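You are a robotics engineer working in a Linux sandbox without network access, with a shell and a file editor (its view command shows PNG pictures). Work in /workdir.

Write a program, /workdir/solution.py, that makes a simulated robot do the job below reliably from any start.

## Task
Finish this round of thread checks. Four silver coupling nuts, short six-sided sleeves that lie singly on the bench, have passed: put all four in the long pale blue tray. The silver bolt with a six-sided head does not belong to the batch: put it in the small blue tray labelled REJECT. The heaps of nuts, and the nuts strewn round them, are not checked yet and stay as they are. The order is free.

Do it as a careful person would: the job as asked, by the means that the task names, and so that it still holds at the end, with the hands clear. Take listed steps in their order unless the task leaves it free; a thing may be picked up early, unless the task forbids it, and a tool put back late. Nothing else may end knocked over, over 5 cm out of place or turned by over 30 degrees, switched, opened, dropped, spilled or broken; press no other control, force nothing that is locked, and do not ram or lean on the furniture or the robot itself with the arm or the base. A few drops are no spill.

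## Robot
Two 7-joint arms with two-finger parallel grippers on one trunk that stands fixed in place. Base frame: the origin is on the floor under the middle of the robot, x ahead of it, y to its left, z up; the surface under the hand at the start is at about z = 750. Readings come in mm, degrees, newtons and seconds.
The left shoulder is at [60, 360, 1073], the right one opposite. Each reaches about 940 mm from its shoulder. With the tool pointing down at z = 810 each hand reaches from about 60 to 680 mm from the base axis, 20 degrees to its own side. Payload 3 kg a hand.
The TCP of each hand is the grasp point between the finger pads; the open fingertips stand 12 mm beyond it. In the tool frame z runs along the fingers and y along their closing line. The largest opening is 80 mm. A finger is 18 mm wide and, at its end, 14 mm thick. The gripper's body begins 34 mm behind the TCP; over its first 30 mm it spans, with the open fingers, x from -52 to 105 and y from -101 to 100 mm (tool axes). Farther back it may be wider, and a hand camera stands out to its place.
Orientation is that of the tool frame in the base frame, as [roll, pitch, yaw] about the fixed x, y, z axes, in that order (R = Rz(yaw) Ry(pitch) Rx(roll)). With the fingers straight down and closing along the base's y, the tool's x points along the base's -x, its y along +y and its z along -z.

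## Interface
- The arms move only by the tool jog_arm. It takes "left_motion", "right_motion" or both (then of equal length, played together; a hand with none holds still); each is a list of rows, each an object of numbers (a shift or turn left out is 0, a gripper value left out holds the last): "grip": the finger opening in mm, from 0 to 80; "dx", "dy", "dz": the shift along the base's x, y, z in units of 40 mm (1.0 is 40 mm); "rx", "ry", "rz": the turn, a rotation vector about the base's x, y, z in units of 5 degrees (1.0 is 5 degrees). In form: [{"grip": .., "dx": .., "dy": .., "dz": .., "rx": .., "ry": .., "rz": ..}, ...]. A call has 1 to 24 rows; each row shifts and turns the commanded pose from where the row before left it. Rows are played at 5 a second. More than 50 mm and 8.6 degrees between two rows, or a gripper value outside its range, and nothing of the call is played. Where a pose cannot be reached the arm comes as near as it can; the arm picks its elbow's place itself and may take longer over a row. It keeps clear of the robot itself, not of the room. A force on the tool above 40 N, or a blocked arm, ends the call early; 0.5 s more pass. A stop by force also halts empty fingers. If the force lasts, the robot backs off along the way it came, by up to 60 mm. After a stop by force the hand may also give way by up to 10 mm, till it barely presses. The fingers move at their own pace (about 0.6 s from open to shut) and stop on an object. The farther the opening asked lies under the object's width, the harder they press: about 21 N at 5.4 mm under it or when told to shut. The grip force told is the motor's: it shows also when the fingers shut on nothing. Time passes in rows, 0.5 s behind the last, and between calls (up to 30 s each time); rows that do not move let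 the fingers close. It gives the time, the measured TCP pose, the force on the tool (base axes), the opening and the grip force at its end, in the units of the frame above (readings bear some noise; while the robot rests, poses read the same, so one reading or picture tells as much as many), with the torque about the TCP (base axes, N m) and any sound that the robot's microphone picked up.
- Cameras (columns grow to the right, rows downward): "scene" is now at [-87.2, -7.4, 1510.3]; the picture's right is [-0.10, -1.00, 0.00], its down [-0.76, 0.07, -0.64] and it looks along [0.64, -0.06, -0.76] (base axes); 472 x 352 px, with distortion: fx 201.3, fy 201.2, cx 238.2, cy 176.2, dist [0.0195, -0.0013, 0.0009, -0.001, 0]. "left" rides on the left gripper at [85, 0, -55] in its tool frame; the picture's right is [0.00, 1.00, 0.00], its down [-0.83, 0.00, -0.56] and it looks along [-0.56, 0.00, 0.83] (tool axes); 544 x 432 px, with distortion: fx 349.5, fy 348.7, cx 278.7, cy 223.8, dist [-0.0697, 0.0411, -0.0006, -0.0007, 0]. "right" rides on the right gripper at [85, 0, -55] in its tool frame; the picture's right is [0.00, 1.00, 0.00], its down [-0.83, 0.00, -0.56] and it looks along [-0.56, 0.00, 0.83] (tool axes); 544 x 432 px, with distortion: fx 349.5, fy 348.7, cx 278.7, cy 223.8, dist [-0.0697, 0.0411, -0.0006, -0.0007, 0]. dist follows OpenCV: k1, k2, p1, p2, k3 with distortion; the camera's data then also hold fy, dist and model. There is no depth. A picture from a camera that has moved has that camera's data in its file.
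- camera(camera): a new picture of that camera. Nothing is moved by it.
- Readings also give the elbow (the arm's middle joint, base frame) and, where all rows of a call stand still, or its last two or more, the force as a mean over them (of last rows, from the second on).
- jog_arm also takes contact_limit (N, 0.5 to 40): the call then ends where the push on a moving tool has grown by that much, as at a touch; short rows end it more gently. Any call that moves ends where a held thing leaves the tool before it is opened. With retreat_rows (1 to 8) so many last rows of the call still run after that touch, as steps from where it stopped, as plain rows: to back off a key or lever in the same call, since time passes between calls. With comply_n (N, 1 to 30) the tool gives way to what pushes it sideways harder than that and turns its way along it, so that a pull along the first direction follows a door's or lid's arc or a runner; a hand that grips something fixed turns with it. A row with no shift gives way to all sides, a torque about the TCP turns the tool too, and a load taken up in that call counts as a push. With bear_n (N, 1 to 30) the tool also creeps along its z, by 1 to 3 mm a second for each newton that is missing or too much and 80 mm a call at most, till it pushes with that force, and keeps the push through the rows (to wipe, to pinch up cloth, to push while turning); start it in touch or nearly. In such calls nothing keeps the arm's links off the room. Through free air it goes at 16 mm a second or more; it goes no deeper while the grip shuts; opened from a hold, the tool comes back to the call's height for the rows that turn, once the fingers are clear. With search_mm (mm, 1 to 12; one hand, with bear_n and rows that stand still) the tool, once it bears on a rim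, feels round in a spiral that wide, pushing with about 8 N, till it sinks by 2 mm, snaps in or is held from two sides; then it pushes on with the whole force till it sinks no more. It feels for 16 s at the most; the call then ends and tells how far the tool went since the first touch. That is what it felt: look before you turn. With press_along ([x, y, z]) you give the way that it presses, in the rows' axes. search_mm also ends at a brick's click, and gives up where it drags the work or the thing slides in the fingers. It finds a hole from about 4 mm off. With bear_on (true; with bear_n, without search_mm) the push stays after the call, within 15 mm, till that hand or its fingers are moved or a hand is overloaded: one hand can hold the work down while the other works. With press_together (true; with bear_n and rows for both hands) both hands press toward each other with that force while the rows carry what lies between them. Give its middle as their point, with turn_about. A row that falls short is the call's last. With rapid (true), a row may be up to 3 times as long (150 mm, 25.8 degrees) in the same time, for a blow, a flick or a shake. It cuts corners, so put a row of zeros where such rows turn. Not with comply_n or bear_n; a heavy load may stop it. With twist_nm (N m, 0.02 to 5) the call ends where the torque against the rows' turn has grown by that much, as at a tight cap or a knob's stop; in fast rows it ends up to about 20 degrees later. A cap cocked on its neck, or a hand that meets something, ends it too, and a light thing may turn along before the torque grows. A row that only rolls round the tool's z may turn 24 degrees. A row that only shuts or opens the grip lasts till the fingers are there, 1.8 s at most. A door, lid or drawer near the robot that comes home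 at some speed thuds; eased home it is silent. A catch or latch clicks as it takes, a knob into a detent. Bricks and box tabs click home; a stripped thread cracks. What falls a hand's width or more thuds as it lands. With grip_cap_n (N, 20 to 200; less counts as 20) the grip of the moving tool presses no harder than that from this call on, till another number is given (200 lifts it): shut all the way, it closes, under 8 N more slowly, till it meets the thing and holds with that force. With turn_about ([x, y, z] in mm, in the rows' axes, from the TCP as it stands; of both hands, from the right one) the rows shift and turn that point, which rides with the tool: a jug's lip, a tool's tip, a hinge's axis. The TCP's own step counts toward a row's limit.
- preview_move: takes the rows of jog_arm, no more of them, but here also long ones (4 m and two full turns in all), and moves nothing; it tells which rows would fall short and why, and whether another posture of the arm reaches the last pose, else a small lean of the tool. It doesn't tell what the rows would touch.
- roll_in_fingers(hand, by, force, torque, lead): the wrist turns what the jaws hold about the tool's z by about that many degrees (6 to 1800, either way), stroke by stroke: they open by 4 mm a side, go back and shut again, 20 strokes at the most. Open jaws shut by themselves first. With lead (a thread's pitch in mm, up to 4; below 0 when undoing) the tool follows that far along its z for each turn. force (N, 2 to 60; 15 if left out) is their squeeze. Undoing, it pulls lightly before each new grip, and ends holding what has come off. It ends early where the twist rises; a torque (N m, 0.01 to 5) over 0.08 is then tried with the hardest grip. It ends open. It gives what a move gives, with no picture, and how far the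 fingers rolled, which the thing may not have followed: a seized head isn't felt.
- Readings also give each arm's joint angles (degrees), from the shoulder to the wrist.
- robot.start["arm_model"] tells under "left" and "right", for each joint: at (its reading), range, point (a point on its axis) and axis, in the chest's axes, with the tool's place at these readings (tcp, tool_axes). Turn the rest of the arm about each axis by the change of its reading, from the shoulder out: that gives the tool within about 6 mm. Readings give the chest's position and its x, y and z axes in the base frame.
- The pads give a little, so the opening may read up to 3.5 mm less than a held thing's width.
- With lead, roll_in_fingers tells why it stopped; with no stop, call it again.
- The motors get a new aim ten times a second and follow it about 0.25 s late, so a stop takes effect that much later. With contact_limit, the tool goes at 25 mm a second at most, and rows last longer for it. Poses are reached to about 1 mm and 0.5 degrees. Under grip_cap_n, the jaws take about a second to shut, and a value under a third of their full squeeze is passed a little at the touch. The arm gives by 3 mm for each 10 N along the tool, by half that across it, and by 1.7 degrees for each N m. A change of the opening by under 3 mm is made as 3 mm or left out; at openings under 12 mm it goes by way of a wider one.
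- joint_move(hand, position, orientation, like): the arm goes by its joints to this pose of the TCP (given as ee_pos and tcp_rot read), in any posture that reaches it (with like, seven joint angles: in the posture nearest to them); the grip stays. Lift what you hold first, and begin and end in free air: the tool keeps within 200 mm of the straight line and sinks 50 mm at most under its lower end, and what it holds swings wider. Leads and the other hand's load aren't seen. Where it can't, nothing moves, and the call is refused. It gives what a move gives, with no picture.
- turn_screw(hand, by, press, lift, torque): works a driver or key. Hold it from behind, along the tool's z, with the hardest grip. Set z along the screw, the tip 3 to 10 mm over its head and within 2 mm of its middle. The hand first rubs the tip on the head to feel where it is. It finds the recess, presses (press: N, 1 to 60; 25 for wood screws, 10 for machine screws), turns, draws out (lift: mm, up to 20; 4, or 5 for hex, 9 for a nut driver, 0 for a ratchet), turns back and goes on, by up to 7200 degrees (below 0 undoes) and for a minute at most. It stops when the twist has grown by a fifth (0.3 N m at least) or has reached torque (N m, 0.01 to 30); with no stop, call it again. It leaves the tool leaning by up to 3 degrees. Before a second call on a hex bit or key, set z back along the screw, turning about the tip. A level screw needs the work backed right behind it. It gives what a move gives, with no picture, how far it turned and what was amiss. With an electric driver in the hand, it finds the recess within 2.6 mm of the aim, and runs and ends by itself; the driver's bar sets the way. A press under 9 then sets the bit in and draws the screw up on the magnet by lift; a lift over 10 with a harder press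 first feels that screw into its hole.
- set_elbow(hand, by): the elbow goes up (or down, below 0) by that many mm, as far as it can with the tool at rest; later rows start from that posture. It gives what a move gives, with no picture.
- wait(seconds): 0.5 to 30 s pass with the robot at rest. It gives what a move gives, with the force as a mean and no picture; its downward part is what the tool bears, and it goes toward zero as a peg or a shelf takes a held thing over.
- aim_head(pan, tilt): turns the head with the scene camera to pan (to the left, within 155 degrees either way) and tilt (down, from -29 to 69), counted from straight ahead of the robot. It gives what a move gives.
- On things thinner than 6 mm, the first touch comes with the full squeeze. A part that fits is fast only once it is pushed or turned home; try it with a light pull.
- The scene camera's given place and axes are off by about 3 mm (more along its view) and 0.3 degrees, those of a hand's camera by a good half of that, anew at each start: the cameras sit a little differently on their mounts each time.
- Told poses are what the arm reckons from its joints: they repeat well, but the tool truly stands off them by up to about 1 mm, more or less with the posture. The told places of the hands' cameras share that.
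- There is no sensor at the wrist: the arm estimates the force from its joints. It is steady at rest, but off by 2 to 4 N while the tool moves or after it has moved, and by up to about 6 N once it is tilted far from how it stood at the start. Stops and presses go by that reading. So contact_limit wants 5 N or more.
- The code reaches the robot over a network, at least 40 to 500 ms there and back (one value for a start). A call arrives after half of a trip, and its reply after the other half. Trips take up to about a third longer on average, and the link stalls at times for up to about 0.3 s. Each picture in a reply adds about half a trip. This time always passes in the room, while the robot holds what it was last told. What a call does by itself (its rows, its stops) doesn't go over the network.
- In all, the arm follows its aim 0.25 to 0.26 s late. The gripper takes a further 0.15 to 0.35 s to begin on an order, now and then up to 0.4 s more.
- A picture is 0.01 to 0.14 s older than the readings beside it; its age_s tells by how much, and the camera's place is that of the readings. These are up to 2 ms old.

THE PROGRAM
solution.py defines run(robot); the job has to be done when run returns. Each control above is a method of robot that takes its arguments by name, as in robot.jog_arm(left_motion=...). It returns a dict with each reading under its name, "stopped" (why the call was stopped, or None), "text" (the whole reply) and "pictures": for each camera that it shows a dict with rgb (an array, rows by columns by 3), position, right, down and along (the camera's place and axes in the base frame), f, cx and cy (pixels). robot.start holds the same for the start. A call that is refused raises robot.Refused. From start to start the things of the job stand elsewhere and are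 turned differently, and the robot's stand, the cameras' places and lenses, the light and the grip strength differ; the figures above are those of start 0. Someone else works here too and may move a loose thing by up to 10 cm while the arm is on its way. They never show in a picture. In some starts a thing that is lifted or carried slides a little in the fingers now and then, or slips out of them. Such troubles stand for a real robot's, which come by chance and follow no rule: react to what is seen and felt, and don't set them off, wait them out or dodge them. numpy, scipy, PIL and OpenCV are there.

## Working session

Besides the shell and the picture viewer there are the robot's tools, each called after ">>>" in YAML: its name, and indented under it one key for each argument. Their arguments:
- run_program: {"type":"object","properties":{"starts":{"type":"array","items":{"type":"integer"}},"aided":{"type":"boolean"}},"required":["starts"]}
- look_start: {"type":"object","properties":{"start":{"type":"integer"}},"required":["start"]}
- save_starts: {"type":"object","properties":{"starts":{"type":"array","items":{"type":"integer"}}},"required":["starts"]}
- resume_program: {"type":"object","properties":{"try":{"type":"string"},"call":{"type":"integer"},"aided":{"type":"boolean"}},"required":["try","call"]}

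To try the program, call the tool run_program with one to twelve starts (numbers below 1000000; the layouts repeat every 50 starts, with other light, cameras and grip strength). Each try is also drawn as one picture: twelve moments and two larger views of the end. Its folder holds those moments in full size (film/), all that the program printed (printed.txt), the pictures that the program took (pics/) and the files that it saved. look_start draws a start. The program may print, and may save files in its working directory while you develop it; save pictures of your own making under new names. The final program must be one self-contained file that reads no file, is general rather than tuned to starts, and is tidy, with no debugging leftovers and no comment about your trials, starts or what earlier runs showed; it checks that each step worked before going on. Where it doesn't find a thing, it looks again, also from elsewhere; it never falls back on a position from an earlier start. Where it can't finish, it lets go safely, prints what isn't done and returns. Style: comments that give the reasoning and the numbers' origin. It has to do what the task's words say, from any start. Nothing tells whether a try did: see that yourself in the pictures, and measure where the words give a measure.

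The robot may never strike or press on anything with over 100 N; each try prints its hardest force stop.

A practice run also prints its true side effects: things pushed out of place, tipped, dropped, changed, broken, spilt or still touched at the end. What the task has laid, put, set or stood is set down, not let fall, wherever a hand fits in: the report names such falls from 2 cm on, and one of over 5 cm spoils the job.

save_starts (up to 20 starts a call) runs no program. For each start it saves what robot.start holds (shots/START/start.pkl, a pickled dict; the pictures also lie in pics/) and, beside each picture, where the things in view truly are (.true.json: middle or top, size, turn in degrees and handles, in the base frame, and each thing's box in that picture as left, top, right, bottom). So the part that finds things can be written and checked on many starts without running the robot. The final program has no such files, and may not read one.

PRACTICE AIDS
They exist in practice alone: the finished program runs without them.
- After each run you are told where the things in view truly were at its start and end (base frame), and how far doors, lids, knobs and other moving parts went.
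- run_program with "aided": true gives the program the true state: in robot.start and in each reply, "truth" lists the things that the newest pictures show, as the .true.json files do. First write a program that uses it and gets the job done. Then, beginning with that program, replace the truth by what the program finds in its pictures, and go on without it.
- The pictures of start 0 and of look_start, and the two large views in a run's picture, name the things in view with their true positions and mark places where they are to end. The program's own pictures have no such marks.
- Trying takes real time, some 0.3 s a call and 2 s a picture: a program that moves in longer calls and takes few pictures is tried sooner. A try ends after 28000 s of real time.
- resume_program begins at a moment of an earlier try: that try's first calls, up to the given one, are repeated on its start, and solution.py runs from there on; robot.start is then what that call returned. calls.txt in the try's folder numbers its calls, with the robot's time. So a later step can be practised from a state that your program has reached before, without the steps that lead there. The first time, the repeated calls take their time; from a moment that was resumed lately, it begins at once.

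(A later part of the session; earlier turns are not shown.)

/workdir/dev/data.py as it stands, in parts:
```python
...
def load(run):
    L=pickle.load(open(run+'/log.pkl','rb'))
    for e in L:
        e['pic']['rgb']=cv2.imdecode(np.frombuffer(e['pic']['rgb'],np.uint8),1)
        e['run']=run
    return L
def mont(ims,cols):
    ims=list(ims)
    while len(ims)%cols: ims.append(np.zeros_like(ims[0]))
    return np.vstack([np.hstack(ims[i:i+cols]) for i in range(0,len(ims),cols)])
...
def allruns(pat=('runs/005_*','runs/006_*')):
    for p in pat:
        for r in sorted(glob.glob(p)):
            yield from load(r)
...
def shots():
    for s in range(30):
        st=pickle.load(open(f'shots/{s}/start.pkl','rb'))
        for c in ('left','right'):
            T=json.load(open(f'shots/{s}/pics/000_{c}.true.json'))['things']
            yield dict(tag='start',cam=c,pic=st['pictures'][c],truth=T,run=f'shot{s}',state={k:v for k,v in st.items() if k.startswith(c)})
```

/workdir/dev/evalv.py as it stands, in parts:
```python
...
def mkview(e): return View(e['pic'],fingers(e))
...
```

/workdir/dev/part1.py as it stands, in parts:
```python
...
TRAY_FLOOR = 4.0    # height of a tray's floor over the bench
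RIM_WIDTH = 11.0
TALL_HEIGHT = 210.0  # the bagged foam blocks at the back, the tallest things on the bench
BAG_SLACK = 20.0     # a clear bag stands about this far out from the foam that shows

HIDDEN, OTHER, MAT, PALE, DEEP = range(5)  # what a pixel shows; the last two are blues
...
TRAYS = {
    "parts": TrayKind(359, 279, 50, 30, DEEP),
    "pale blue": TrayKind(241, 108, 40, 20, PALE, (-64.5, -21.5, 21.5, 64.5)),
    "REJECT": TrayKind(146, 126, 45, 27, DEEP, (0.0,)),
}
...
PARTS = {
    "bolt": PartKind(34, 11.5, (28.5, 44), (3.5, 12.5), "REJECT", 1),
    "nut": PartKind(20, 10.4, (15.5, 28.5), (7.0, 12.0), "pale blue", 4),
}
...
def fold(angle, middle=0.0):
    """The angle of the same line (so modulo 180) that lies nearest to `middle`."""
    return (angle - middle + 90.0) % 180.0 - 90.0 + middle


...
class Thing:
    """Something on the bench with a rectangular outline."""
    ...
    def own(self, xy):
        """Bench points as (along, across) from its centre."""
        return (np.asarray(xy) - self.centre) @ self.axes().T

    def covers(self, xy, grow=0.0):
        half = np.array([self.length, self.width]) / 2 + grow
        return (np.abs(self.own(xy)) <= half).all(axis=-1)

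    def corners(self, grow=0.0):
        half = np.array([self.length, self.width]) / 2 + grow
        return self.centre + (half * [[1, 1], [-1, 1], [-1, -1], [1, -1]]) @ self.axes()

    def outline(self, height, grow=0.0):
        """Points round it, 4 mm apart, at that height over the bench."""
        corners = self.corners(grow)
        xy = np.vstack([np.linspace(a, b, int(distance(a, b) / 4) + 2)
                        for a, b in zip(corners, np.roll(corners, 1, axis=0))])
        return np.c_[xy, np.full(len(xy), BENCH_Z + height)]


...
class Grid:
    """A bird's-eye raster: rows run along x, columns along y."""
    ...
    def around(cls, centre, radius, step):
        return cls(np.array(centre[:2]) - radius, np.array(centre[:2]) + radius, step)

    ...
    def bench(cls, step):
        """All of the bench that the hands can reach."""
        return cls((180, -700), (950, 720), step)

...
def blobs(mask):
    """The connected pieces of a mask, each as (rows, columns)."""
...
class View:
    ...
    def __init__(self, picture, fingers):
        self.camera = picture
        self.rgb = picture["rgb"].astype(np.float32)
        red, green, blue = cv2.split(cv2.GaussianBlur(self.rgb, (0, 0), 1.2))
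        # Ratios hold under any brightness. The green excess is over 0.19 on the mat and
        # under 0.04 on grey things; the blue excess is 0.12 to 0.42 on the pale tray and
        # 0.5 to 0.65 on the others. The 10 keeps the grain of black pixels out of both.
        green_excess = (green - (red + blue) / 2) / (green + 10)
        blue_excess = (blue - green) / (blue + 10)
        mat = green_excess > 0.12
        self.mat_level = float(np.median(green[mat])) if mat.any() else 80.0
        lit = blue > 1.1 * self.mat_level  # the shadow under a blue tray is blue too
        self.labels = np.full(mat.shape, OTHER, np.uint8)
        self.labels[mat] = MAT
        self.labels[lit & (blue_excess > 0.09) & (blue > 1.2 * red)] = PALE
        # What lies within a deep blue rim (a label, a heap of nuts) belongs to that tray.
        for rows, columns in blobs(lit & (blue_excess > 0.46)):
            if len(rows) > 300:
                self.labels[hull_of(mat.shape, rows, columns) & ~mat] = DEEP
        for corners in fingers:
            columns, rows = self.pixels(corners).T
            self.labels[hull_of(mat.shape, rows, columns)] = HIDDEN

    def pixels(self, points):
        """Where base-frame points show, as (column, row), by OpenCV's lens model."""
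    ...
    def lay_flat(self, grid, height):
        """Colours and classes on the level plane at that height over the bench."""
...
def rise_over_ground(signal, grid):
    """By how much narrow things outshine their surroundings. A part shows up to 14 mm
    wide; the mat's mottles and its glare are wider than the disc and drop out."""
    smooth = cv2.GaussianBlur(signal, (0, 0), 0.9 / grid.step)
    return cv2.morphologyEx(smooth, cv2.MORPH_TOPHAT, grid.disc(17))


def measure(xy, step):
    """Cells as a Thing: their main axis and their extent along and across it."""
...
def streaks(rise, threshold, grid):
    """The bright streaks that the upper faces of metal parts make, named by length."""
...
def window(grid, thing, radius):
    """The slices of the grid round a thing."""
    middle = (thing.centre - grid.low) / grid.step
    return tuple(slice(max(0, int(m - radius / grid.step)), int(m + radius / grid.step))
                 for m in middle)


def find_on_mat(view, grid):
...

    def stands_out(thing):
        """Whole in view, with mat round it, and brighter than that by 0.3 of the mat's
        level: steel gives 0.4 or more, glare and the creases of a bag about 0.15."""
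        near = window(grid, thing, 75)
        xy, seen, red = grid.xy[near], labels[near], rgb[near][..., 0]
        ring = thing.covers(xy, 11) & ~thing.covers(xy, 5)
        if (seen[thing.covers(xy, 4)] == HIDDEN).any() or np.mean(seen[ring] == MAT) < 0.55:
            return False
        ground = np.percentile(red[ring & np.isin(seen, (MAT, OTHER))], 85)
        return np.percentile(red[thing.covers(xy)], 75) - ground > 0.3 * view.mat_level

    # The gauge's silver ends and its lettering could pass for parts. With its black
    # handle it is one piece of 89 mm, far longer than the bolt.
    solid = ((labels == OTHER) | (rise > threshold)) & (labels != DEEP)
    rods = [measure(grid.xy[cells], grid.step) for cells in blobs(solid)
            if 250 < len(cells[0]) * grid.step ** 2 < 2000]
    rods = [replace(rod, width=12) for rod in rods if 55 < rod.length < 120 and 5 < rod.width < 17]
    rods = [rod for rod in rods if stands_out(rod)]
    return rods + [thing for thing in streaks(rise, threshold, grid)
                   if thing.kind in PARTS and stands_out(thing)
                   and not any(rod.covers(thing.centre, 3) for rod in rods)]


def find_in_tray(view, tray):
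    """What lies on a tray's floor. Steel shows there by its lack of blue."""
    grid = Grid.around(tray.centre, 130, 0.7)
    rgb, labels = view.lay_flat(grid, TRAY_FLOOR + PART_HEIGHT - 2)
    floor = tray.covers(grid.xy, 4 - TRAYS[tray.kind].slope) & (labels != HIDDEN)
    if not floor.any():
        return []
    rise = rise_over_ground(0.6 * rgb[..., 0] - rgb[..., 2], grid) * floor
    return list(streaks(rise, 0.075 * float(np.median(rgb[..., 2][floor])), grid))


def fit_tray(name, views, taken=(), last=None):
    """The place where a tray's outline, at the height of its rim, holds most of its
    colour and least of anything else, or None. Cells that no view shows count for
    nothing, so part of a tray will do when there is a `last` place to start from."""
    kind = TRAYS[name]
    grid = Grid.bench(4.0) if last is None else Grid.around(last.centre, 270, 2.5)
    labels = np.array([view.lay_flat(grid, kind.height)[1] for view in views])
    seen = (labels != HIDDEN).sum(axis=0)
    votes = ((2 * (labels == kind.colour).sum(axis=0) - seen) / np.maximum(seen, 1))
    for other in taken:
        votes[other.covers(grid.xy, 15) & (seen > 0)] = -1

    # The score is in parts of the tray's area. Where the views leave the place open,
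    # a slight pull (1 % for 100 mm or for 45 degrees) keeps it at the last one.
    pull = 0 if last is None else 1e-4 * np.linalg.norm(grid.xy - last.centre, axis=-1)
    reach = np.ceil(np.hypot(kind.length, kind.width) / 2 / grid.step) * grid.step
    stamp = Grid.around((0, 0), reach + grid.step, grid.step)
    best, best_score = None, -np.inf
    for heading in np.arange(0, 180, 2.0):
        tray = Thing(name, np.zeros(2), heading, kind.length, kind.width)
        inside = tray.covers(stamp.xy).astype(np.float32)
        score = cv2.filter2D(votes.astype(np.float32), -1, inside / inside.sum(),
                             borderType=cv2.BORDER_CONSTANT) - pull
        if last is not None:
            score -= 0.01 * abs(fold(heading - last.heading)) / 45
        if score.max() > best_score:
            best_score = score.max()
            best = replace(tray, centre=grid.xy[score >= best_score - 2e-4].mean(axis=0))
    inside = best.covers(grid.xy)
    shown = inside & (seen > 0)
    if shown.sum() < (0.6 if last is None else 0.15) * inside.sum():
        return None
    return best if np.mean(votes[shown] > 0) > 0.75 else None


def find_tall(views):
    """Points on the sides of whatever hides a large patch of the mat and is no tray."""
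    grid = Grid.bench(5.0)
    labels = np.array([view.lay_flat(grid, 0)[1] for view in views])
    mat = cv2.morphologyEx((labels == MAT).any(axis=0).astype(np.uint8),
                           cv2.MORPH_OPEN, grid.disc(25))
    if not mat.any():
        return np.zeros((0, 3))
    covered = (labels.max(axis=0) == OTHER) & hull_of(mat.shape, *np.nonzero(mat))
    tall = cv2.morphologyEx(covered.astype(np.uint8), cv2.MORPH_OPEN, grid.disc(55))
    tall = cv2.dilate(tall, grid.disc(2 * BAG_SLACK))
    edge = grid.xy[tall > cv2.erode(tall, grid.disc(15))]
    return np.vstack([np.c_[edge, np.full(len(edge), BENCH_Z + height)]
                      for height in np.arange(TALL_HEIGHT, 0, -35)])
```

View /workdir/dev/p.png

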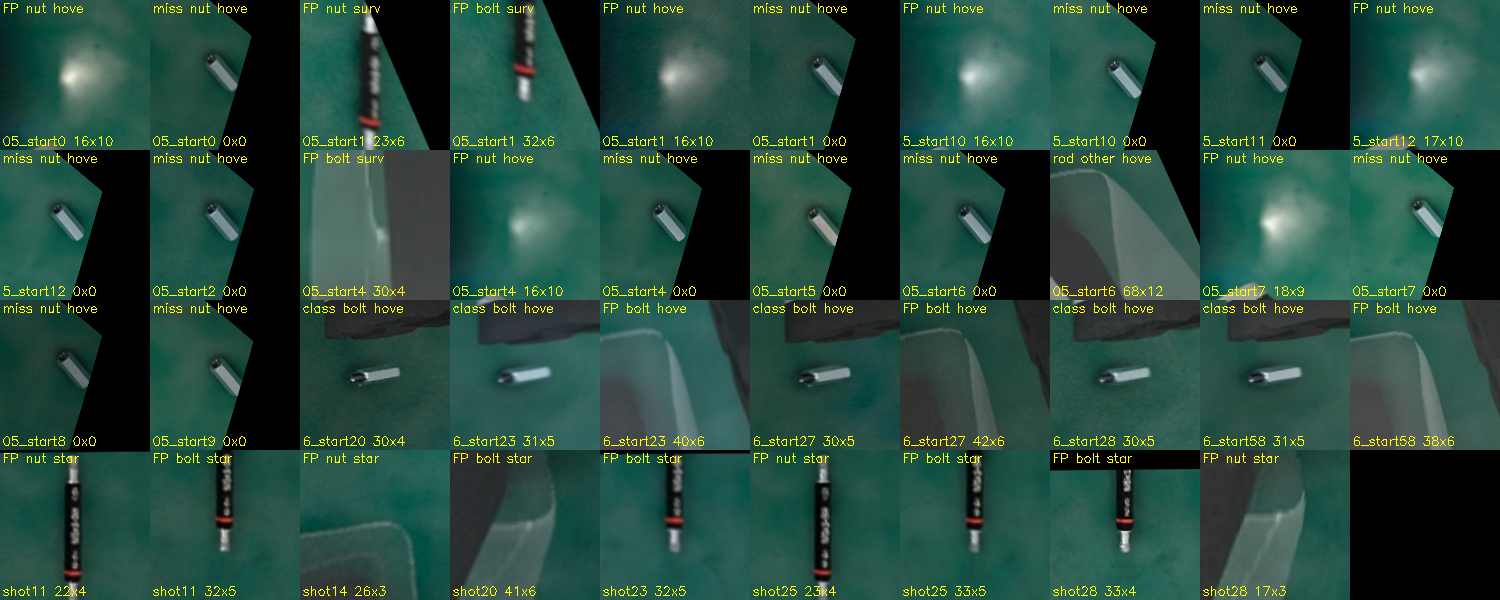

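```bash
cd /workdir && python - <<'EOF'
import pickle,numpy as np
rows=pickle.load(open('dev/feat.pkl','rb'))
for rod in (False,True):
  for ok in (True,False):
    a=np.array([r[3] for r in rows if r[0]==rod and r[1]==ok])
    r=a[:,7]/a[:,1]
    print(rod,ok,len(a),np.round(np.sort(r)[:12] if ok else np.sort(r)[-16:],2))
EOF
```

```text
False True 452 [1.71 1.72 1.81 1.89 1.9  1.95 1.95 1.98 1.98 1.99 2.   2.02]
False False 111 [0.62 0.72 0.77 0.9  1.02 1.06 1.07 1.08 1.08 1.1  1.12 1.12 1.12 1.19
 1.21 6.03]
True True 63 [1.8  2.15 2.33 2.36 2.36 2.43 2.43 2.49 2.52 2.55 2.56 2.58]
True False 93 [ 1.56  1.58  1.65  1.78  1.84  1.91  2.06  2.55  9.05 10.35 11.89 17.19
 18.15 18.18 24.38 25.61]
```

```bash
cd /workdir && python - <<'EOF'
s=open('dev/part1.py').read()
a=s.index('    def stands_out(thing):')
b=s.index('def find_in_tray')
new='''    def stands_out(thing):
        """Whole in view, with mat round it, and well brighter than that. Steel leads by
        0.4 of the mat's level and by 1.7 times the unevenness of its surroundings, or
        more; glare and the creases of a bag fade into theirs."""
        near = window(grid, thing, 75)
        xy, seen, red = grid.xy[near], labels[near], rgb[near][..., 0]
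        ring = thing.covers(xy, 11) & ~thing.covers(xy, 5)
        if (seen[thing.covers(xy, 4)] == HIDDEN).any() or np.mean(seen[ring] == MAT) < 0.55:
            return False
        dark, light = np.percentile(red[ring & np.isin(seen, (MAT, OTHER))], (15, 85))
        lead = np.percentile(red[thing.covers(xy)], 75) - light
        return lead > max(0.3 * view.mat_level, 1.4 * (light - dark))

    # The gauge's silver ends and its lettering could pass for parts. With its black
    # handle it is one piece of 89 mm, far longer than the bolt.
    solid = ((labels == OTHER) | (rise > threshold)) & (labels != DEEP)
    rods = [measure(grid.xy[cells], grid.step) for cells in blobs(solid)
            if 250 < len(cells[0]) * grid.step ** 2 < 2000]
    rods = [replace(rod, width=12) for rod in rods if 55 < rod.length < 120 and 5 < rod.width < 17]
    parts = [thing for thing in streaks(rise, threshold, grid)
             if thing.kind in PARTS and not any(rod.covers(thing.centre, 3) for rod in rods)]
    return [thing for thing in rods + parts if stands_out(thing)]


'''
open('dev/part1.py','w').write(s[:a]+new+s[b:])
EOF
time python dev/evalv.py | tail -1
cat > dev/evalt.py <<'EOF'
import sys; sys.path.insert(0,'dev')
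from evalv import *
NAMES={'parts':'shallow parts tray','pale blue':'pale blue tray','REJECT':'reject tray'}
np.set_printoptions(suppress=True,precision=1,linewidth=170)
for r in sorted(glob.glob('runs/005_*')+glob.glob('runs/006_*')):
    L=load(r); T={}
    for e in L:
        if e['tag']=='survey':
            for t in e['truth']: T.setdefault(t['name'],t)
    V=[mkview(e) for e in L if e['tag']=='survey']
    t0=time.time(); got={}; out=[]
    for n in TRAYS:
        f=fit_tray(n,V,got.values())
        if f is None: out.append(f'{n}: NONE'); continue
        got[n]=f; t=T[NAMES[n]]
        out.append(f"{n}: {f.centre-t['centre'][:2]} {fold(f.heading-t['yaw']):.0f}")
    t1=time.time(); tall=find_tall(V)
    print(r[5:],*out,f'{t1-t0:.1f}s',len(tall),sep=' | ')
    out=[]
    for e in L:
        if e['tag'] in('overtray','after'):
            n='REJECT' if e['cam']=='left' else 'pale blue'
            v=mkview(e)
            f=fit_tray(n,[v],[got[k] for k in got if k!=n],got[n]); t=[t for t in e['truth'] if t['name']==NAMES[n]]
            t=t[0] if t else T[NAMES[n]]
            if f is None: out.append(e['tag'][0]+':NONE'); continue
            s=f"{e['tag'][0]}:{f.centre-t['centre'][:2]}{fold(f.heading-t['yaw']):.0f}"
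            if e['tag']=='after': s+=' '+','.join(f'{x.kind[0]}{x.length:.0f}' for x in find_in_tray(v,f))
            out.append(s)
    print('     ',*out,sep=' ')
EOF
time python dev/evalt.py
```

```text
Counter({('miss', 'hover'): 12, ('class', 'hover'): 5, ('FP', 'start'): 1})
005_start0 | parts: [-5.  0.] -1 | pale blue: [-6.  1.] 2 | REJECT: [-14.  -3.] 88 | 1.2s | 1116
      o:[-4.  -1.8]-90 a:[-4. -3.]-89 o23,o48,b39,o65 o:[-6.   3.5]2 a:[-8.5 -1.5]4 o202,n27,o12,o71 o:[-6.  1.]4 a:[-8.5 -1.5]4 o202,n27,n28,o11,o53 o:[ -3.5 -16.5]0 a:[-8.5 -1.5]4 o201,n27,n28,n27,o13,o81 o:[-3.5 -4. ]0 a:[-3.5 -1.5]2 o203,n27,n27,n27,n27,o21,o17,o147
005_start1 | parts: [1. 0.] 1 | pale blue: [-8.  1.] 6 | REJECT: [-7. -3.] -88 | 1.2s | 1740
      o:[-2.  2.]-90 a:[-2.   0.8]-90 b42 o:[-8.  -1.5]4 a:[-3.  1.]2 o205,n28,o181,o17 o:[-5.5 -4. ]6 a:[-0.5  1. ]0 o207,b29,b30,o32,o181 o:[-3.  -2.8]6 a:[-3.  1.]2 o207,n28,n28,b29,o16,o186 o:[-3.  1.]0 a:[-3.  1.]2 o203,n27,n27,n28,b29,o198
005_start10 | parts: [-5.  2.] -1 | pale blue: [-10.  -1.] 6 | REJECT: [-7. -3.] 88 | 1.2s | 996
      o:[ 3.  -0.5]-90 a:[ 0.5 -0.5]-90 o15,o15,b41,o31 o:[-7.5 -1. ]6 a:[-2.5  1.5]2 o204,n26,o11,o27 o:[-2.5  1.5]2 a:[0.  1.5]0 o149,b37,n27,n25,o31,o32,o40 o:[  0.  -22.2]0 a:[-2.5  1.5]2 o204,n25,n27,n25,o31 o:[-2.5  1.5]-2 a:[-2.5  1.5]2 o56,o36,o59,b36,n25,n25,n27,n25,o17,o11,o38
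005_start11 | parts: [-5. -2.] -1 | pale blue: [-6. -1.] 2 | REJECT: [-7. -3.] -87 | 1.2s | 1014
      o:[-2.  -0.5]-89 a:[-2.  -1.8]-89 o71,b41 o:[-6.  4.]2 a:[-3.5  0.5]2 o48,o99,o23,n27,o195 o:[-6.  3.]2 a:[-3.5  0.5]2 o39,o24,o34,n27,n25,o195 o:[ -3.5 -15.8]0 a:[-3.5  0.5]2 o97,o53,n27,n27,n26,o195 o:[-6.  -4.5]-2 a:[-3.5  0.5]2 o96,o56,o19,n27,n26,n27,n26,o194
005_start12 | parts: [-11.   2.] -1 | pale blue: [-12.  -1.] 4 | REJECT: [-10.  -9.] -88 | 1.4s | 2742
      o:[2.5 1. ]-90 a:[-10.  -7.]-88 o64,o23,o66,b39 o:[-9.5  1.5]6 a:[-19.5  -1. ]8 o24,n26,o23 o:[-7.  4.]4 a:NONE o:[ -4.5 -21. ]-2 a:[-19.5   0.2]8 o16,n26,n25,n25,o15,o23 o:[-9.5 -8.5]-6 a:[-13.7   1.2]6 o19,n26,n25,n25,n25,o51
005_start2 | parts: [-7. -2.] -1 | pale blue: [-16.  -1.] 8 | REJECT: [-8. -1.] -89 | 1.2s | 1254
      o:[-3. -1.]89 a:[-3.   1.5]89 o14,o71,b41 o:[-11.   -3.5]6 a:[-3.5  0. ]0 o82,n28,o81,o37 o:[ -3.5 -45. ]0 a:[-3.5  0. ]0 o82,o24,n22,b29,n27,o31,o64,o69 o:[ -3.5 -18.8]0 a:[-3.5 -2.5]0 o48,o75,o39,n28,n27,n26,o198 o:[-6.  -2.5]-2 a:[-8.5 -2.5]4 b43,o40,o31,n27,n28,n26,n26,o95
005_start4 | parts: [-11.   0.] -1 | pale blue: [-12.   1.] 4 | REJECT: [-18.  -4.] -90 | 1.2s | 1230
      o:[-0.5  1. ]88 a:[-8.  -1.5]-90 o35,o22,b40 o:[-9.5 -1.5]4 a:[-19.5  -1.5]8 o55,o25,o46,o45,n27,o32 o:[ -4.5 -52.8]0 a:[-10.8  -1.5]4 o201,n27,n26,o77 o:[ -4.5 -21.5]0 a:[-7.  -1.5]2 o201,n27,n26,n26,o125 o:[-9.5 -4. ]-4 a:[-12.   -1.5]4 o66,b31,o55,n28,n28,n27,n26,o60
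005_start5 | parts: [-5.  2.] -1 | pale blue: NONE | REJECT: [-5. -1.] 89 | 1.3s | 1002
real	0m40.109s
user	0m39.705s
sys	0m3.485s
Traceback (most recent call last):
  File "/workdir/dev/evalt.py", line 24, in <module>
    f=fit_tray(n,[v],[got[k] for k in got if k!=n],got[n]); t=[t for t in e['truth'] if t['name']==NAMES[n]]
                                                   ~~~^^^
KeyError: 'pale blue'

real	0m35.174s
user	0m35.281s
sys	0m0.192s
```

```bash
cd /workdir && cat > dev/vt.py <<'EOF'
import sys; sys.path.insert(0,'dev')
from evalv import *
COL=np.array([[0,0,0],[128,128,128],[0,140,0],[255,220,160],[255,60,0]],np.uint8)
ims=[]
for r,idx in (('runs/005_start5',None),('runs/005_start2',None),('runs/005_start12',None)):
    L=load(r)
    es=[e for e in L if e['tag']=='survey' and e['cam']=='right']+[e for e in L if e['tag']=='after' and e['cam']=='right'][-1:]
    for e in es:
        v=mkview(e); g=Grid.around((450,-320),240,1.6)
        rgb,lab=v.lay_flat(g,40)
        a=rgb.astype(np.uint8)[:,:,::-1].copy(); b=COL[lab].copy()
        for t in e['truth']:
            if 'tray' in t['name']:
                if r.endswith('5') and e is es[0]: print(t)
                th=Thing('',np.array(t['centre'][:2]),t['yaw'],*t['size'][:2])
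                P=((th.corners()-g.low)/g.step)[:,::-1].astype(np.int32)
                for im in (a,b): cv2.polylines(im,[P],True,(0,0,255),1)
        ims+=[a,b]
cv2.imwrite('dev/p.png',mont(ims,6))
EOF
python dev/vt.py; python - <<'EOF'
import sys; sys.path.insert(0,'/workdir/dev')
from data import *
L=load('/workdir/runs/005_start5')
print([t for e in L[:4] for t in e['truth'] if 'reject' in t['name']][0])
EOF
```

```text
{'name': 'pale blue tray', 'centre': [362.0, -315.0, 770.0], 'size': [241.0, 108.0, 40.0], 'yaw': -90.0, 'tilt': 0, 'foot_top_z': [750.0, 790.0]}
{'name': 'reject tray', 'centre': [617.0, 469.0, 772.0], 'size': [126.0, 146.0, 45.0], 'yaw': -11.0, 'tilt': 0, 'foot_top_z': [750.0, 795.0]}
{'name': 'shallow parts tray', 'centre': [605.0, -322.0, 775.0], 'size': [359.0, 279.0, 50.0], 'yaw': 9.0, 'tilt': 0, 'foot_top_z': [750.0, 800.0]}
{'name': 'reject tray', 'centre': [617.0, 469.0, 772.0], 'size': [126.0, 146.0, 45.0], 'yaw': -11.0, 'tilt': 0, 'foot_top_z': [750.0, 795.0]}
```

View /workdir/dev/p.png

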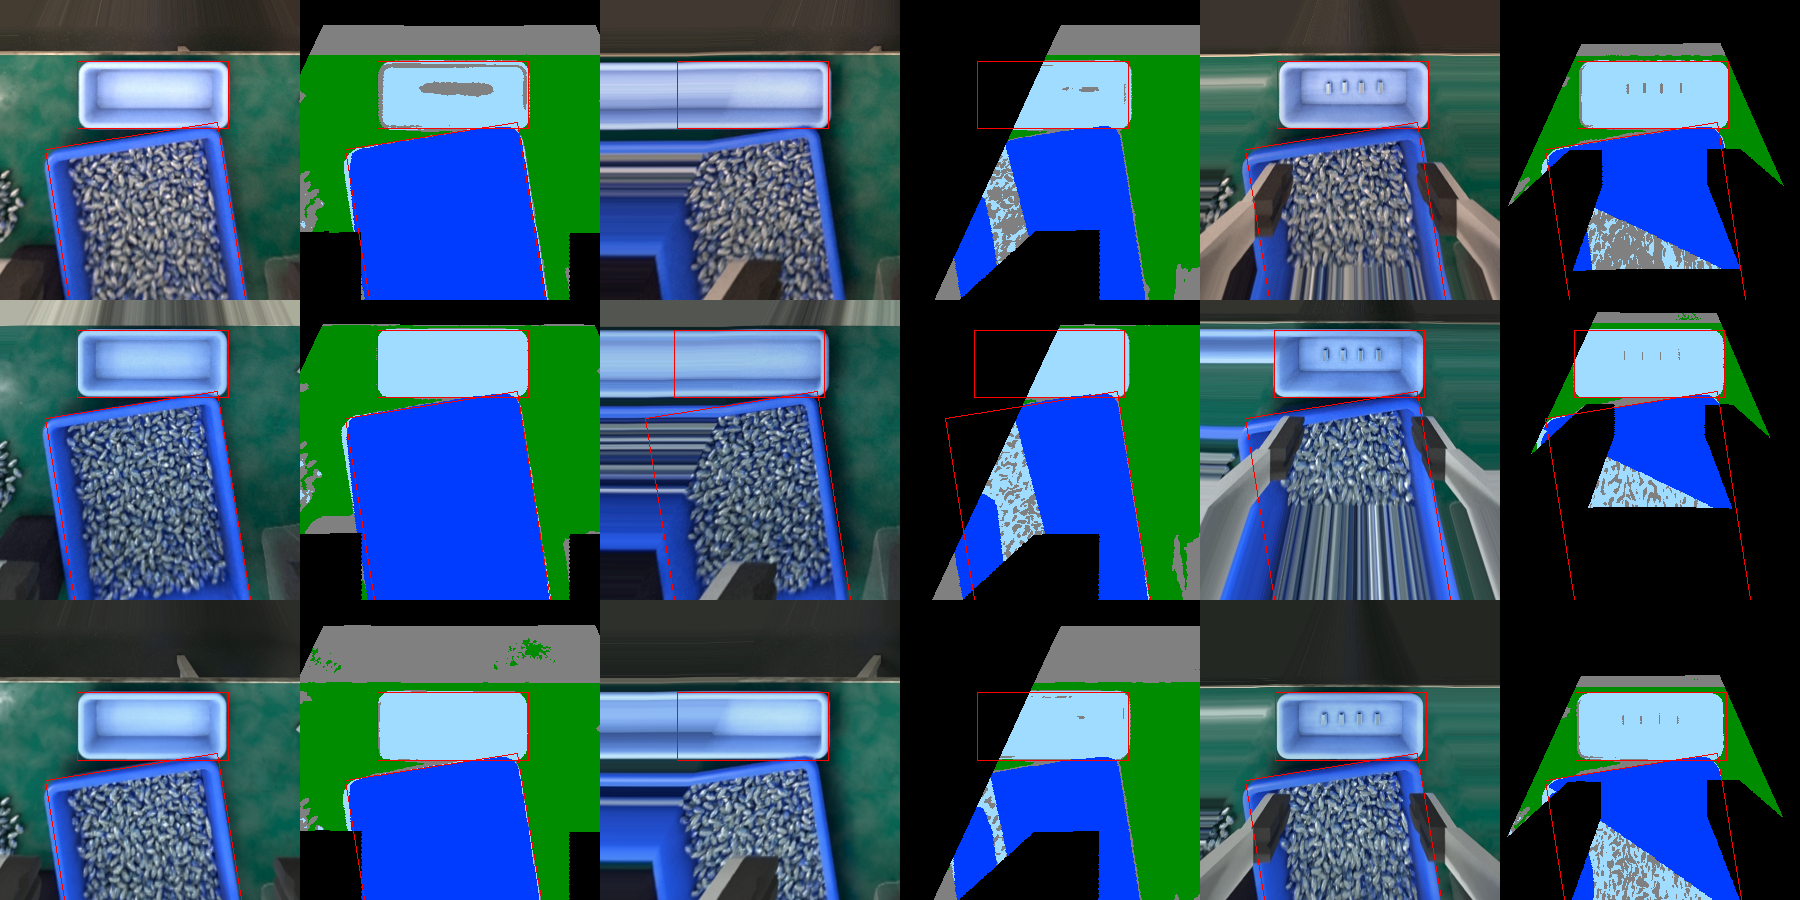

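```bash
cd /workdir && python - <<'EOF'
s=open('dev/part1.py').read()
s=s.replace('''        self.labels[lit & (blue_excess > 0.09) & (blue > 1.2 * red)] = PALE
''','''        self.labels[lit & (blue_excess > 0.09) & (blue > 1.2 * red)] = PALE
        self.labels[(blue > 230) & (blue > red)] = PALE  # overexposed, it loses its tint
''')
a=s.index('def fit_tray'); b=s.index('def find_tall')
new='''def fit_tray(name, views, taken=(), last=None):
    """The place where a tray's rim and foot, each at its own height, cover most of its
    colour and least of anything else, or None. Cells that no view shows count for
    nothing, so part of a tray will do when there is a `last` place to start from."""
    kind = TRAYS[name]
    grid = Grid.bench(4.0) if last is None else Grid.around(last.centre, 270, 2.5)
    layers = []
    for height, grow in ((kind.height, 0), (0, WALL - kind.slope)):
        labels = np.array([view.lay_flat(grid, height)[1] for view in views])
        seen = (labels != HIDDEN).sum(axis=0)
        votes = (2 * (labels == kind.colour).sum(axis=0) - seen) / np.maximum(seen, 1)
        for other in taken:
            if TRAYS[other.kind].colour == kind.colour:
                votes[other.covers(grid.xy, 15) & (seen > 0)] = -1
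        layers.append((votes.astype(np.float32), grow))

    # The score is in parts of the tray's area. Where the views leave the place open,
    # a slight pull (1 % for 100 mm or for 45 degrees) keeps it at the last one.
    pull = 0 if last is None else 1e-4 * np.linalg.norm(grid.xy - last.centre, axis=-1)
    reach = np.ceil(np.hypot(kind.length, kind.width) / 2 / grid.step) * grid.step
    stamp = Grid((-reach, -reach), (reach + 1, reach + 1), grid.step)
    cells = kind.length * kind.width / grid.step ** 2
    best, best_score = None, -np.inf
    for heading in np.arange(0, 180, 2.0):
        tray = Thing(name, np.zeros(2), heading, kind.length, kind.width)
        score = sum(cv2.filter2D(votes, -1, tray.shade(stamp, grow), borderType=cv2.BORDER_CONSTANT)
                    for votes, grow in layers) / cells - pull
        if last is not None:
            score -= 0.01 * abs(fold(heading - last.heading)) / 45
        if score.max() > best_score:
            best_score = score.max()
            best = replace(tray, centre=grid.xy[score >= best_score - 2e-4].mean(axis=0))
    votes = layers[0][0][best.covers(grid.xy)]
    shown = np.count_nonzero(votes)
    enough = shown > (0.6 if last is None else 0.15) * len(votes)
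    return best if enough and np.sum(votes > 0) > 0.75 * shown else None


'''
s=s[:a]+new+s[b:]
s=s.replace('''RIM_WIDTH = 11.0
''','''RIM_WIDTH = 11.0
WALL = 4.0
''')
s=s.replace('''    def corners(self, grow=0.0):''','''    def shade(self, grid, grow=0.0):
        """How much of each cell of a grid it covers, from 0 to 1."""
        half = np.array([self.length, self.width]) / 2 + grow
        inside = np.clip((half - np.abs(self.own(grid.xy))) / grid.step + 0.5, 0, 1)
        return inside.prod(axis=-1).astype(np.float32)

    def corners(self, grow=0.0):''')
open('dev/part1.py','w').write(s)
s=open('dev/evalt.py').read()
s=s.replace("{fold(f.heading-t['yaw']):.0f}","{fold(f.heading-t['yaw']-90*(n=='REJECT')):.0f}").replace("if e['tag']=='after': s+=","if 0: s+=")
open('dev/evalt.py','w').write(s)
EOF
time python dev/evalt.py
cat > dev/vin.py <<'EOF'
import sys; sys.path.insert(0,'dev')
from evalv import *
ims=[]
for r in ('runs/005_start5','runs/005_start1','runs/005_start12','runs/006_start20'):
    L=load(r)
    for cam in ('left','right'):
        e=[e for e in L if e['tag']=='after' and e['cam']==cam][-1]
        t=[t for t in e['truth'] if ('reject' if cam=='left' else 'pale') in t['name']][0]
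        v=mkview(e); g=Grid.around(t['centre'],112,.7)
        rgb,lab=v.lay_flat(g,11)
        rise=rise_over_ground(.6*rgb[...,0]-rgb[...,2],g)
        ims+=[rgb.astype(np.uint8)[:,:,::-1],np.repeat(np.clip(rise*4,0,255).astype(np.uint8)[...,None],3,2)]
cv2.imwrite('dev/p.png',mont(ims,4))
EOF
python dev/vin.py
```

```text
005_start0 | parts: [-5.  0.] -1 | pale blue: [-2.  1.] 0 | REJECT: [-10.  -3.] 0 | 3.5s | 1116
      o:[-5. -3.]0 a:[-5. -3.]1 o:[ -4.5 -44. ]0 a:[-2.  -1.5]0 o:[ -4.5 -19. ]0 a:[-2.  -1.5]0 o:[-4.5 13.5]0 a:[-2.  -1.5]0 o:[-2. 41.]2 a:[-2.  -1.5]0
005_start1 | parts: [1. 0.] 1 | pale blue: [0. 1.] 0 | REJECT: [-3. -3.] 0 | 2.9s | 1740
      o:[-3.  2.]0 a:[-0.5 -0.5]0 o:[ -2.5 -49. ]0 a:[-2.5  1. ]0 o:[ -2.5 -17.8]0 a:[0. 1.]0 o:[-2.5 16. ]0 a:[0. 1.]0 o:[-2.5 48.5]0 a:[0. 1.]0
005_start10 | parts: [-1.  2.] -1 | pale blue: [-2.  3.] 0 | REJECT: [-3. -3.] 0 | 2.7s | 996
      o:[ 0.8 -0.5]0 a:[-0.5 -0.5]0 o:[  0.5 -44.5]-2 a:[0.5 1.8]0 o:[  0.5 -17. ]0 a:[0.5 1.8]0 o:[ 0.5 10.5]0 a:[0.5 0.5]0 o:[ 0.5 48. ]0 a:[0.5 0.5]0
005_start11 | parts: [-5.  2.] -1 | pale blue: [-2. -1.] 0 | REJECT: [-3. -3.] 1 | 2.3s | 1014
      o:[-0.5 -0.5]1 a:[-0.5 -0.5]1 o:[ -4.5 -43.5]0 a:[-2.   0.5]0 o:[ -4.5 -15.8]0 a:[-2.   0.5]0 o:[-4.5 15.5]0 a:[-2.   0.5]0 o:[-4.5 43. ]0 a:[-2.   0.5]0
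005_start12 | parts: [-7.  2.] -1 | pale blue: [-4. -1.] 0 | REJECT: NONE | 2.4s | 2742Traceback (most recent call last):
  File "/workdir/dev/evalt.py", line 24, in <module>
    f=fit_tray(n,[v],[got[k] for k in got if k!=n],got[n]); t=[t for t in e['truth'] if t['name']==NAMES[n]]
                                                   ~~~^^^
KeyError: 'REJECT'

real	0m41.511s
user	0m41.599s
sys	0m0.140s
```

```bash
cd /workdir && ls -la dev/p.png dev/vin.py && sed -n '/^def fit_tray/,/^def find_tall/p' dev/part1.py
```

```text
-rw-r--r-- 1 agent agent 1712617 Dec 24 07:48 dev/p.png
-rw-r--r-- 1 agent agent     649 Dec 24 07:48 dev/vin.py
def fit_tray(name, views, taken=(), last=None):
    """The place where a tray's rim and foot, each at its own height, cover most of its
    colour and least of anything else, or None. Cells that no view shows count for
    nothing, so part of a tray will do when there is a `last` place to start from."""
    kind = TRAYS[name]
    grid = Grid.bench(4.0) if last is None else Grid.around(last.centre, 270, 2.5)
    layers = []
    for height, grow in ((kind.height, 0), (0, WALL - kind.slope)):
        labels = np.array([view.lay_flat(grid, height)[1] for view in views])
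        seen = (labels != HIDDEN).sum(axis=0)
        votes = (2 * (labels == kind.colour).sum(axis=0) - seen) / np.maximum(seen, 1)
        for other in taken:
            if TRAYS[other.kind].colour == kind.colour:
                votes[other.covers(grid.xy, 15) & (seen > 0)] = -1
        layers.append((votes.astype(np.float32), grow))

    # The score is in parts of the tray's area. Where the views leave the place open,
    # a slight pull (1 % for 100 mm or for 45 degrees) keeps it at the last one.
    pull = 0 if last is None else 1e-4 * np.linalg.norm(grid.xy - last.centre, axis=-1)
    reach = np.ceil(np.hypot(kind.length, kind.width) / 2 / grid.step) * grid.step
    stamp = Grid((-reach, -reach), (reach + 1, reach + 1), grid.step)
    cells = kind.length * kind.width / grid.step ** 2
    best, best_score = None, -np.inf
    for heading in np.arange(0, 180, 2.0):
        tray = Thing(name, np.zeros(2), heading, kind.length, kind.width)
        score = sum(cv2.filter2D(votes, -1, tray.shade(stamp, grow), borderType=cv2.BORDER_CONSTANT)
                    for votes, grow in layers) / cells - pull
        if last is not None:
            score -= 0.01 * abs(fold(heading - last.heading)) / 45
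        if score.max() > best_score:
            best_score = score.max()
            best = replace(tray, centre=grid.xy[score >= best_score - 2e-4].mean(axis=0))
    votes = layers[0][0][best.covers(grid.xy)]
    shown = np.count_nonzero(votes)
    enough = shown > (0.6 if last is None else 0.15) * len(votes)
    return best if enough and np.sum(votes > 0) > 0.75 * shown else None


def find_tall(views):
```

```bash
cd /workdir && cat > dev/vs.py <<'EOF'
import sys; sys.path.insert(0,'dev')
from evalv import *
COL=np.array([[0,0,0],[128,128,128],[0,140,0],[255,220,160],[255,60,0]],np.uint8)
L=load(sys.argv[1]); es=[e for e in L if e['tag']=='survey']
ims=[e['pic']['rgb'][:,:,::-1] for e in es]+[COL[mkview(e).labels] for e in es]
cv2.imwrite('dev/q.png',cv2.resize(mont(ims,4),None,fx=.75,fy=.75,interpolation=cv2.INTER_AREA))
print([t for e in es for t in e['truth'] if 'reject' in t['name']][:1])
EOF
python dev/vs.py runs/005_start12
```

```text
[{'name': 'reject tray', 'centre': [690.0, 321.0, 772.0], 'size': [126.0, 146.0, 45.0], 'yaw': 74.0, 'tilt': 0, 'foot_top_z': [750.0, 795.0]}]
```

View /workdir/dev/q.png

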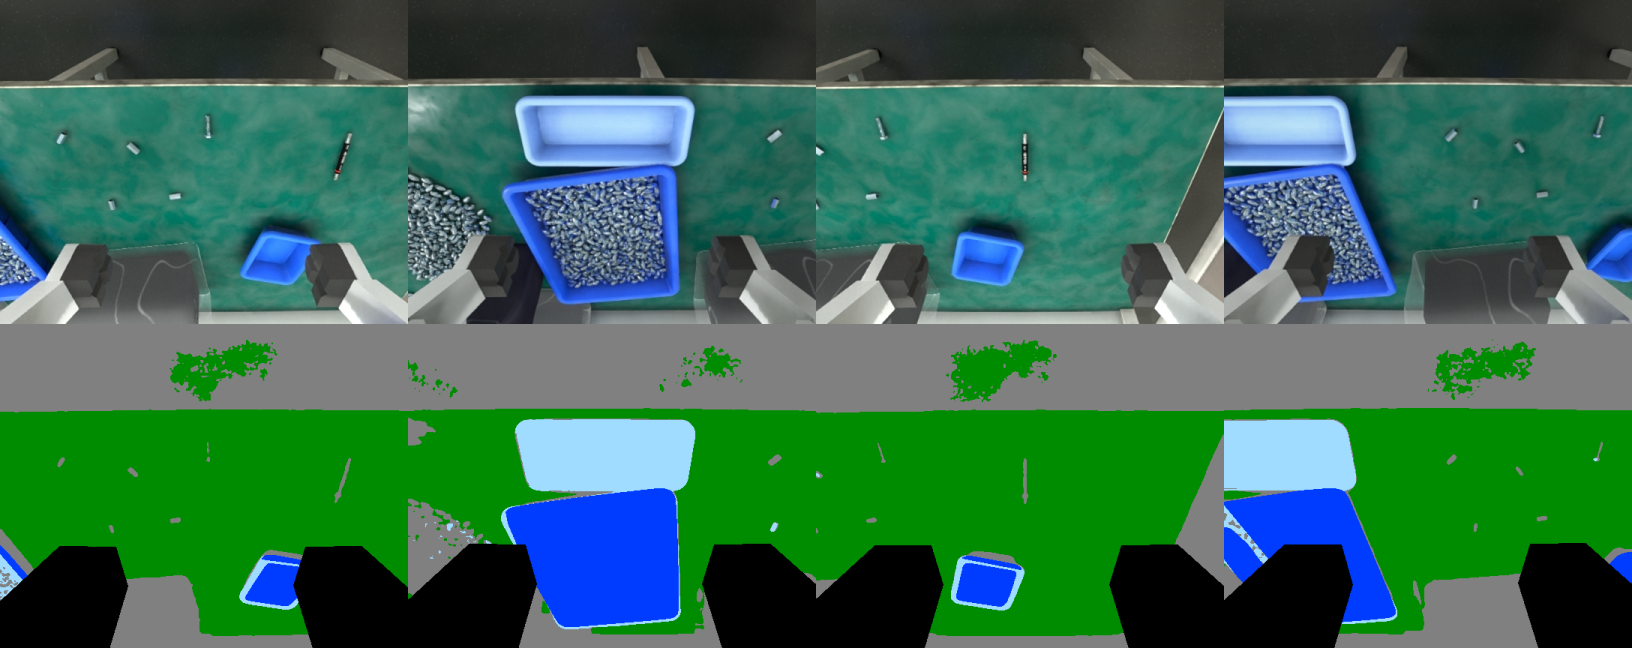

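View /workdir/dev/p.png

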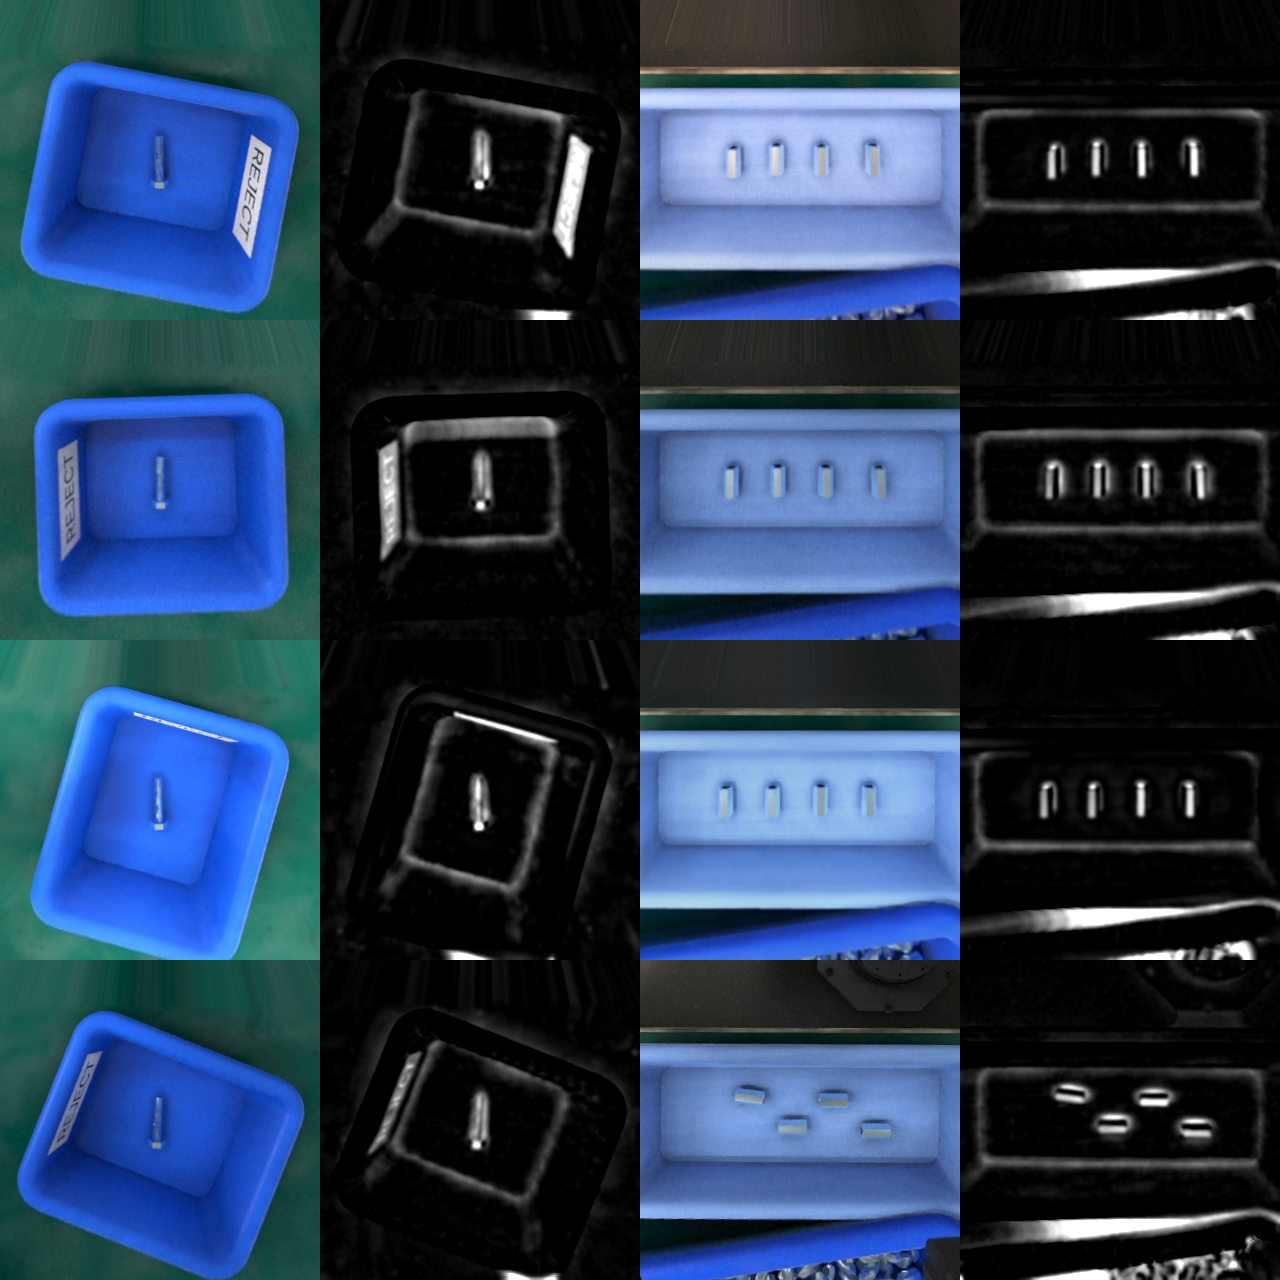

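```bash
cd /workdir && cat > dev/rim.py <<'EOF'
import sys; sys.path.insert(0,'dev')
from evalv import *
out={}
ents=[e for e in allruns() if e['tag'] in('survey','after','overtray')]+list(shots())
for e in ents:
    for t in e['truth']:
        if 'tray' not in t['name']: continue
        th=Thing('',np.array(t['centre'][:2]),t['yaw'],*t['size'][:2])
        v=mkview(e)
        P=np.vstack([th.outline(t['size'][2],-7)]+([th.outline(20,-14),th.outline(4,-30)] if 'pale' in t['name'] else []))
        if ((P-e['pic']['position'])@e['pic']['along']).min()<20: continue
        uv=v.pixels(P).astype(int); ok=(uv[:,0]>3)&(uv[:,0]<540)&(uv[:,1]>3)&(uv[:,1]<428); uv=uv[ok]
        uv=uv[np.isin(v.labels[uv[:,1],uv[:,0]],(PALE,DEEP))]
        if len(uv)<40: continue
        c=cv2.GaussianBlur(v.rgb,(0,0),1.2)[uv[:,1],uv[:,0]]; r,g,b=c.T
        f=np.stack([(b-g)/(b+10),(b-r)/(b+10),(b-(r+g)/2)/(b+10),(b-(2*r+g)/3)/(b+10)],1)
        out.setdefault(t['name'],[]).append(np.percentile(f,95 if 'pale' in t['name'] else 25,axis=0))
np.set_printoptions(suppress=True,precision=2)
for k,a in out.items():
    a=np.array(a); print(k,len(a))
    for q in (0,2,10,50,90,98,100): print('  ',q,np.percentile(a,q,axis=0))
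EOF
python dev/rim.py
sed -i 's|rise=rise_over_ground(.6\*rgb\[...,0\]-rgb\[...,2\],g)|rise=rise_over_ground(150*(rgb[...,0]+rgb[...,1])/2/(rgb[...,2]+10),g)*2|' dev/vin.py && python dev/vin.py && echo ok
```

```text
reject tray 100
   0 [0.3  0.64 0.46 0.52]
   2 [0.36 0.66 0.51 0.56]
   10 [0.41 0.69 0.55 0.6 ]
   50 [0.5  0.74 0.62 0.66]
   90 [0.53 0.77 0.65 0.69]
   98 [0.53 0.78 0.66 0.7 ]
   100 [0.54 0.78 0.66 0.7 ]
pale blue tray 186
   0 [0.3  0.42 0.36 0.38]
   2 [0.31 0.43 0.37 0.39]
   10 [0.34 0.51 0.42 0.45]
   50 [0.36 0.54 0.45 0.48]
   90 [0.4  0.58 0.48 0.51]
   98 [0.42 0.6  0.51 0.54]
   100 [0.48 0.65 0.57 0.6 ]
shallow parts tray 101
   0 [0.37 0.6  0.47 0.51]
   2 [0.38 0.6  0.49 0.53]
   10 [0.44 0.66 0.55 0.59]
   50 [0.52 0.73 0.63 0.66]
   90 [0.56 0.76 0.66 0.69]
   98 [0.57 0.77 0.67 0.71]
   100 [0.57 0.78 0.67 0.71]
ok
```

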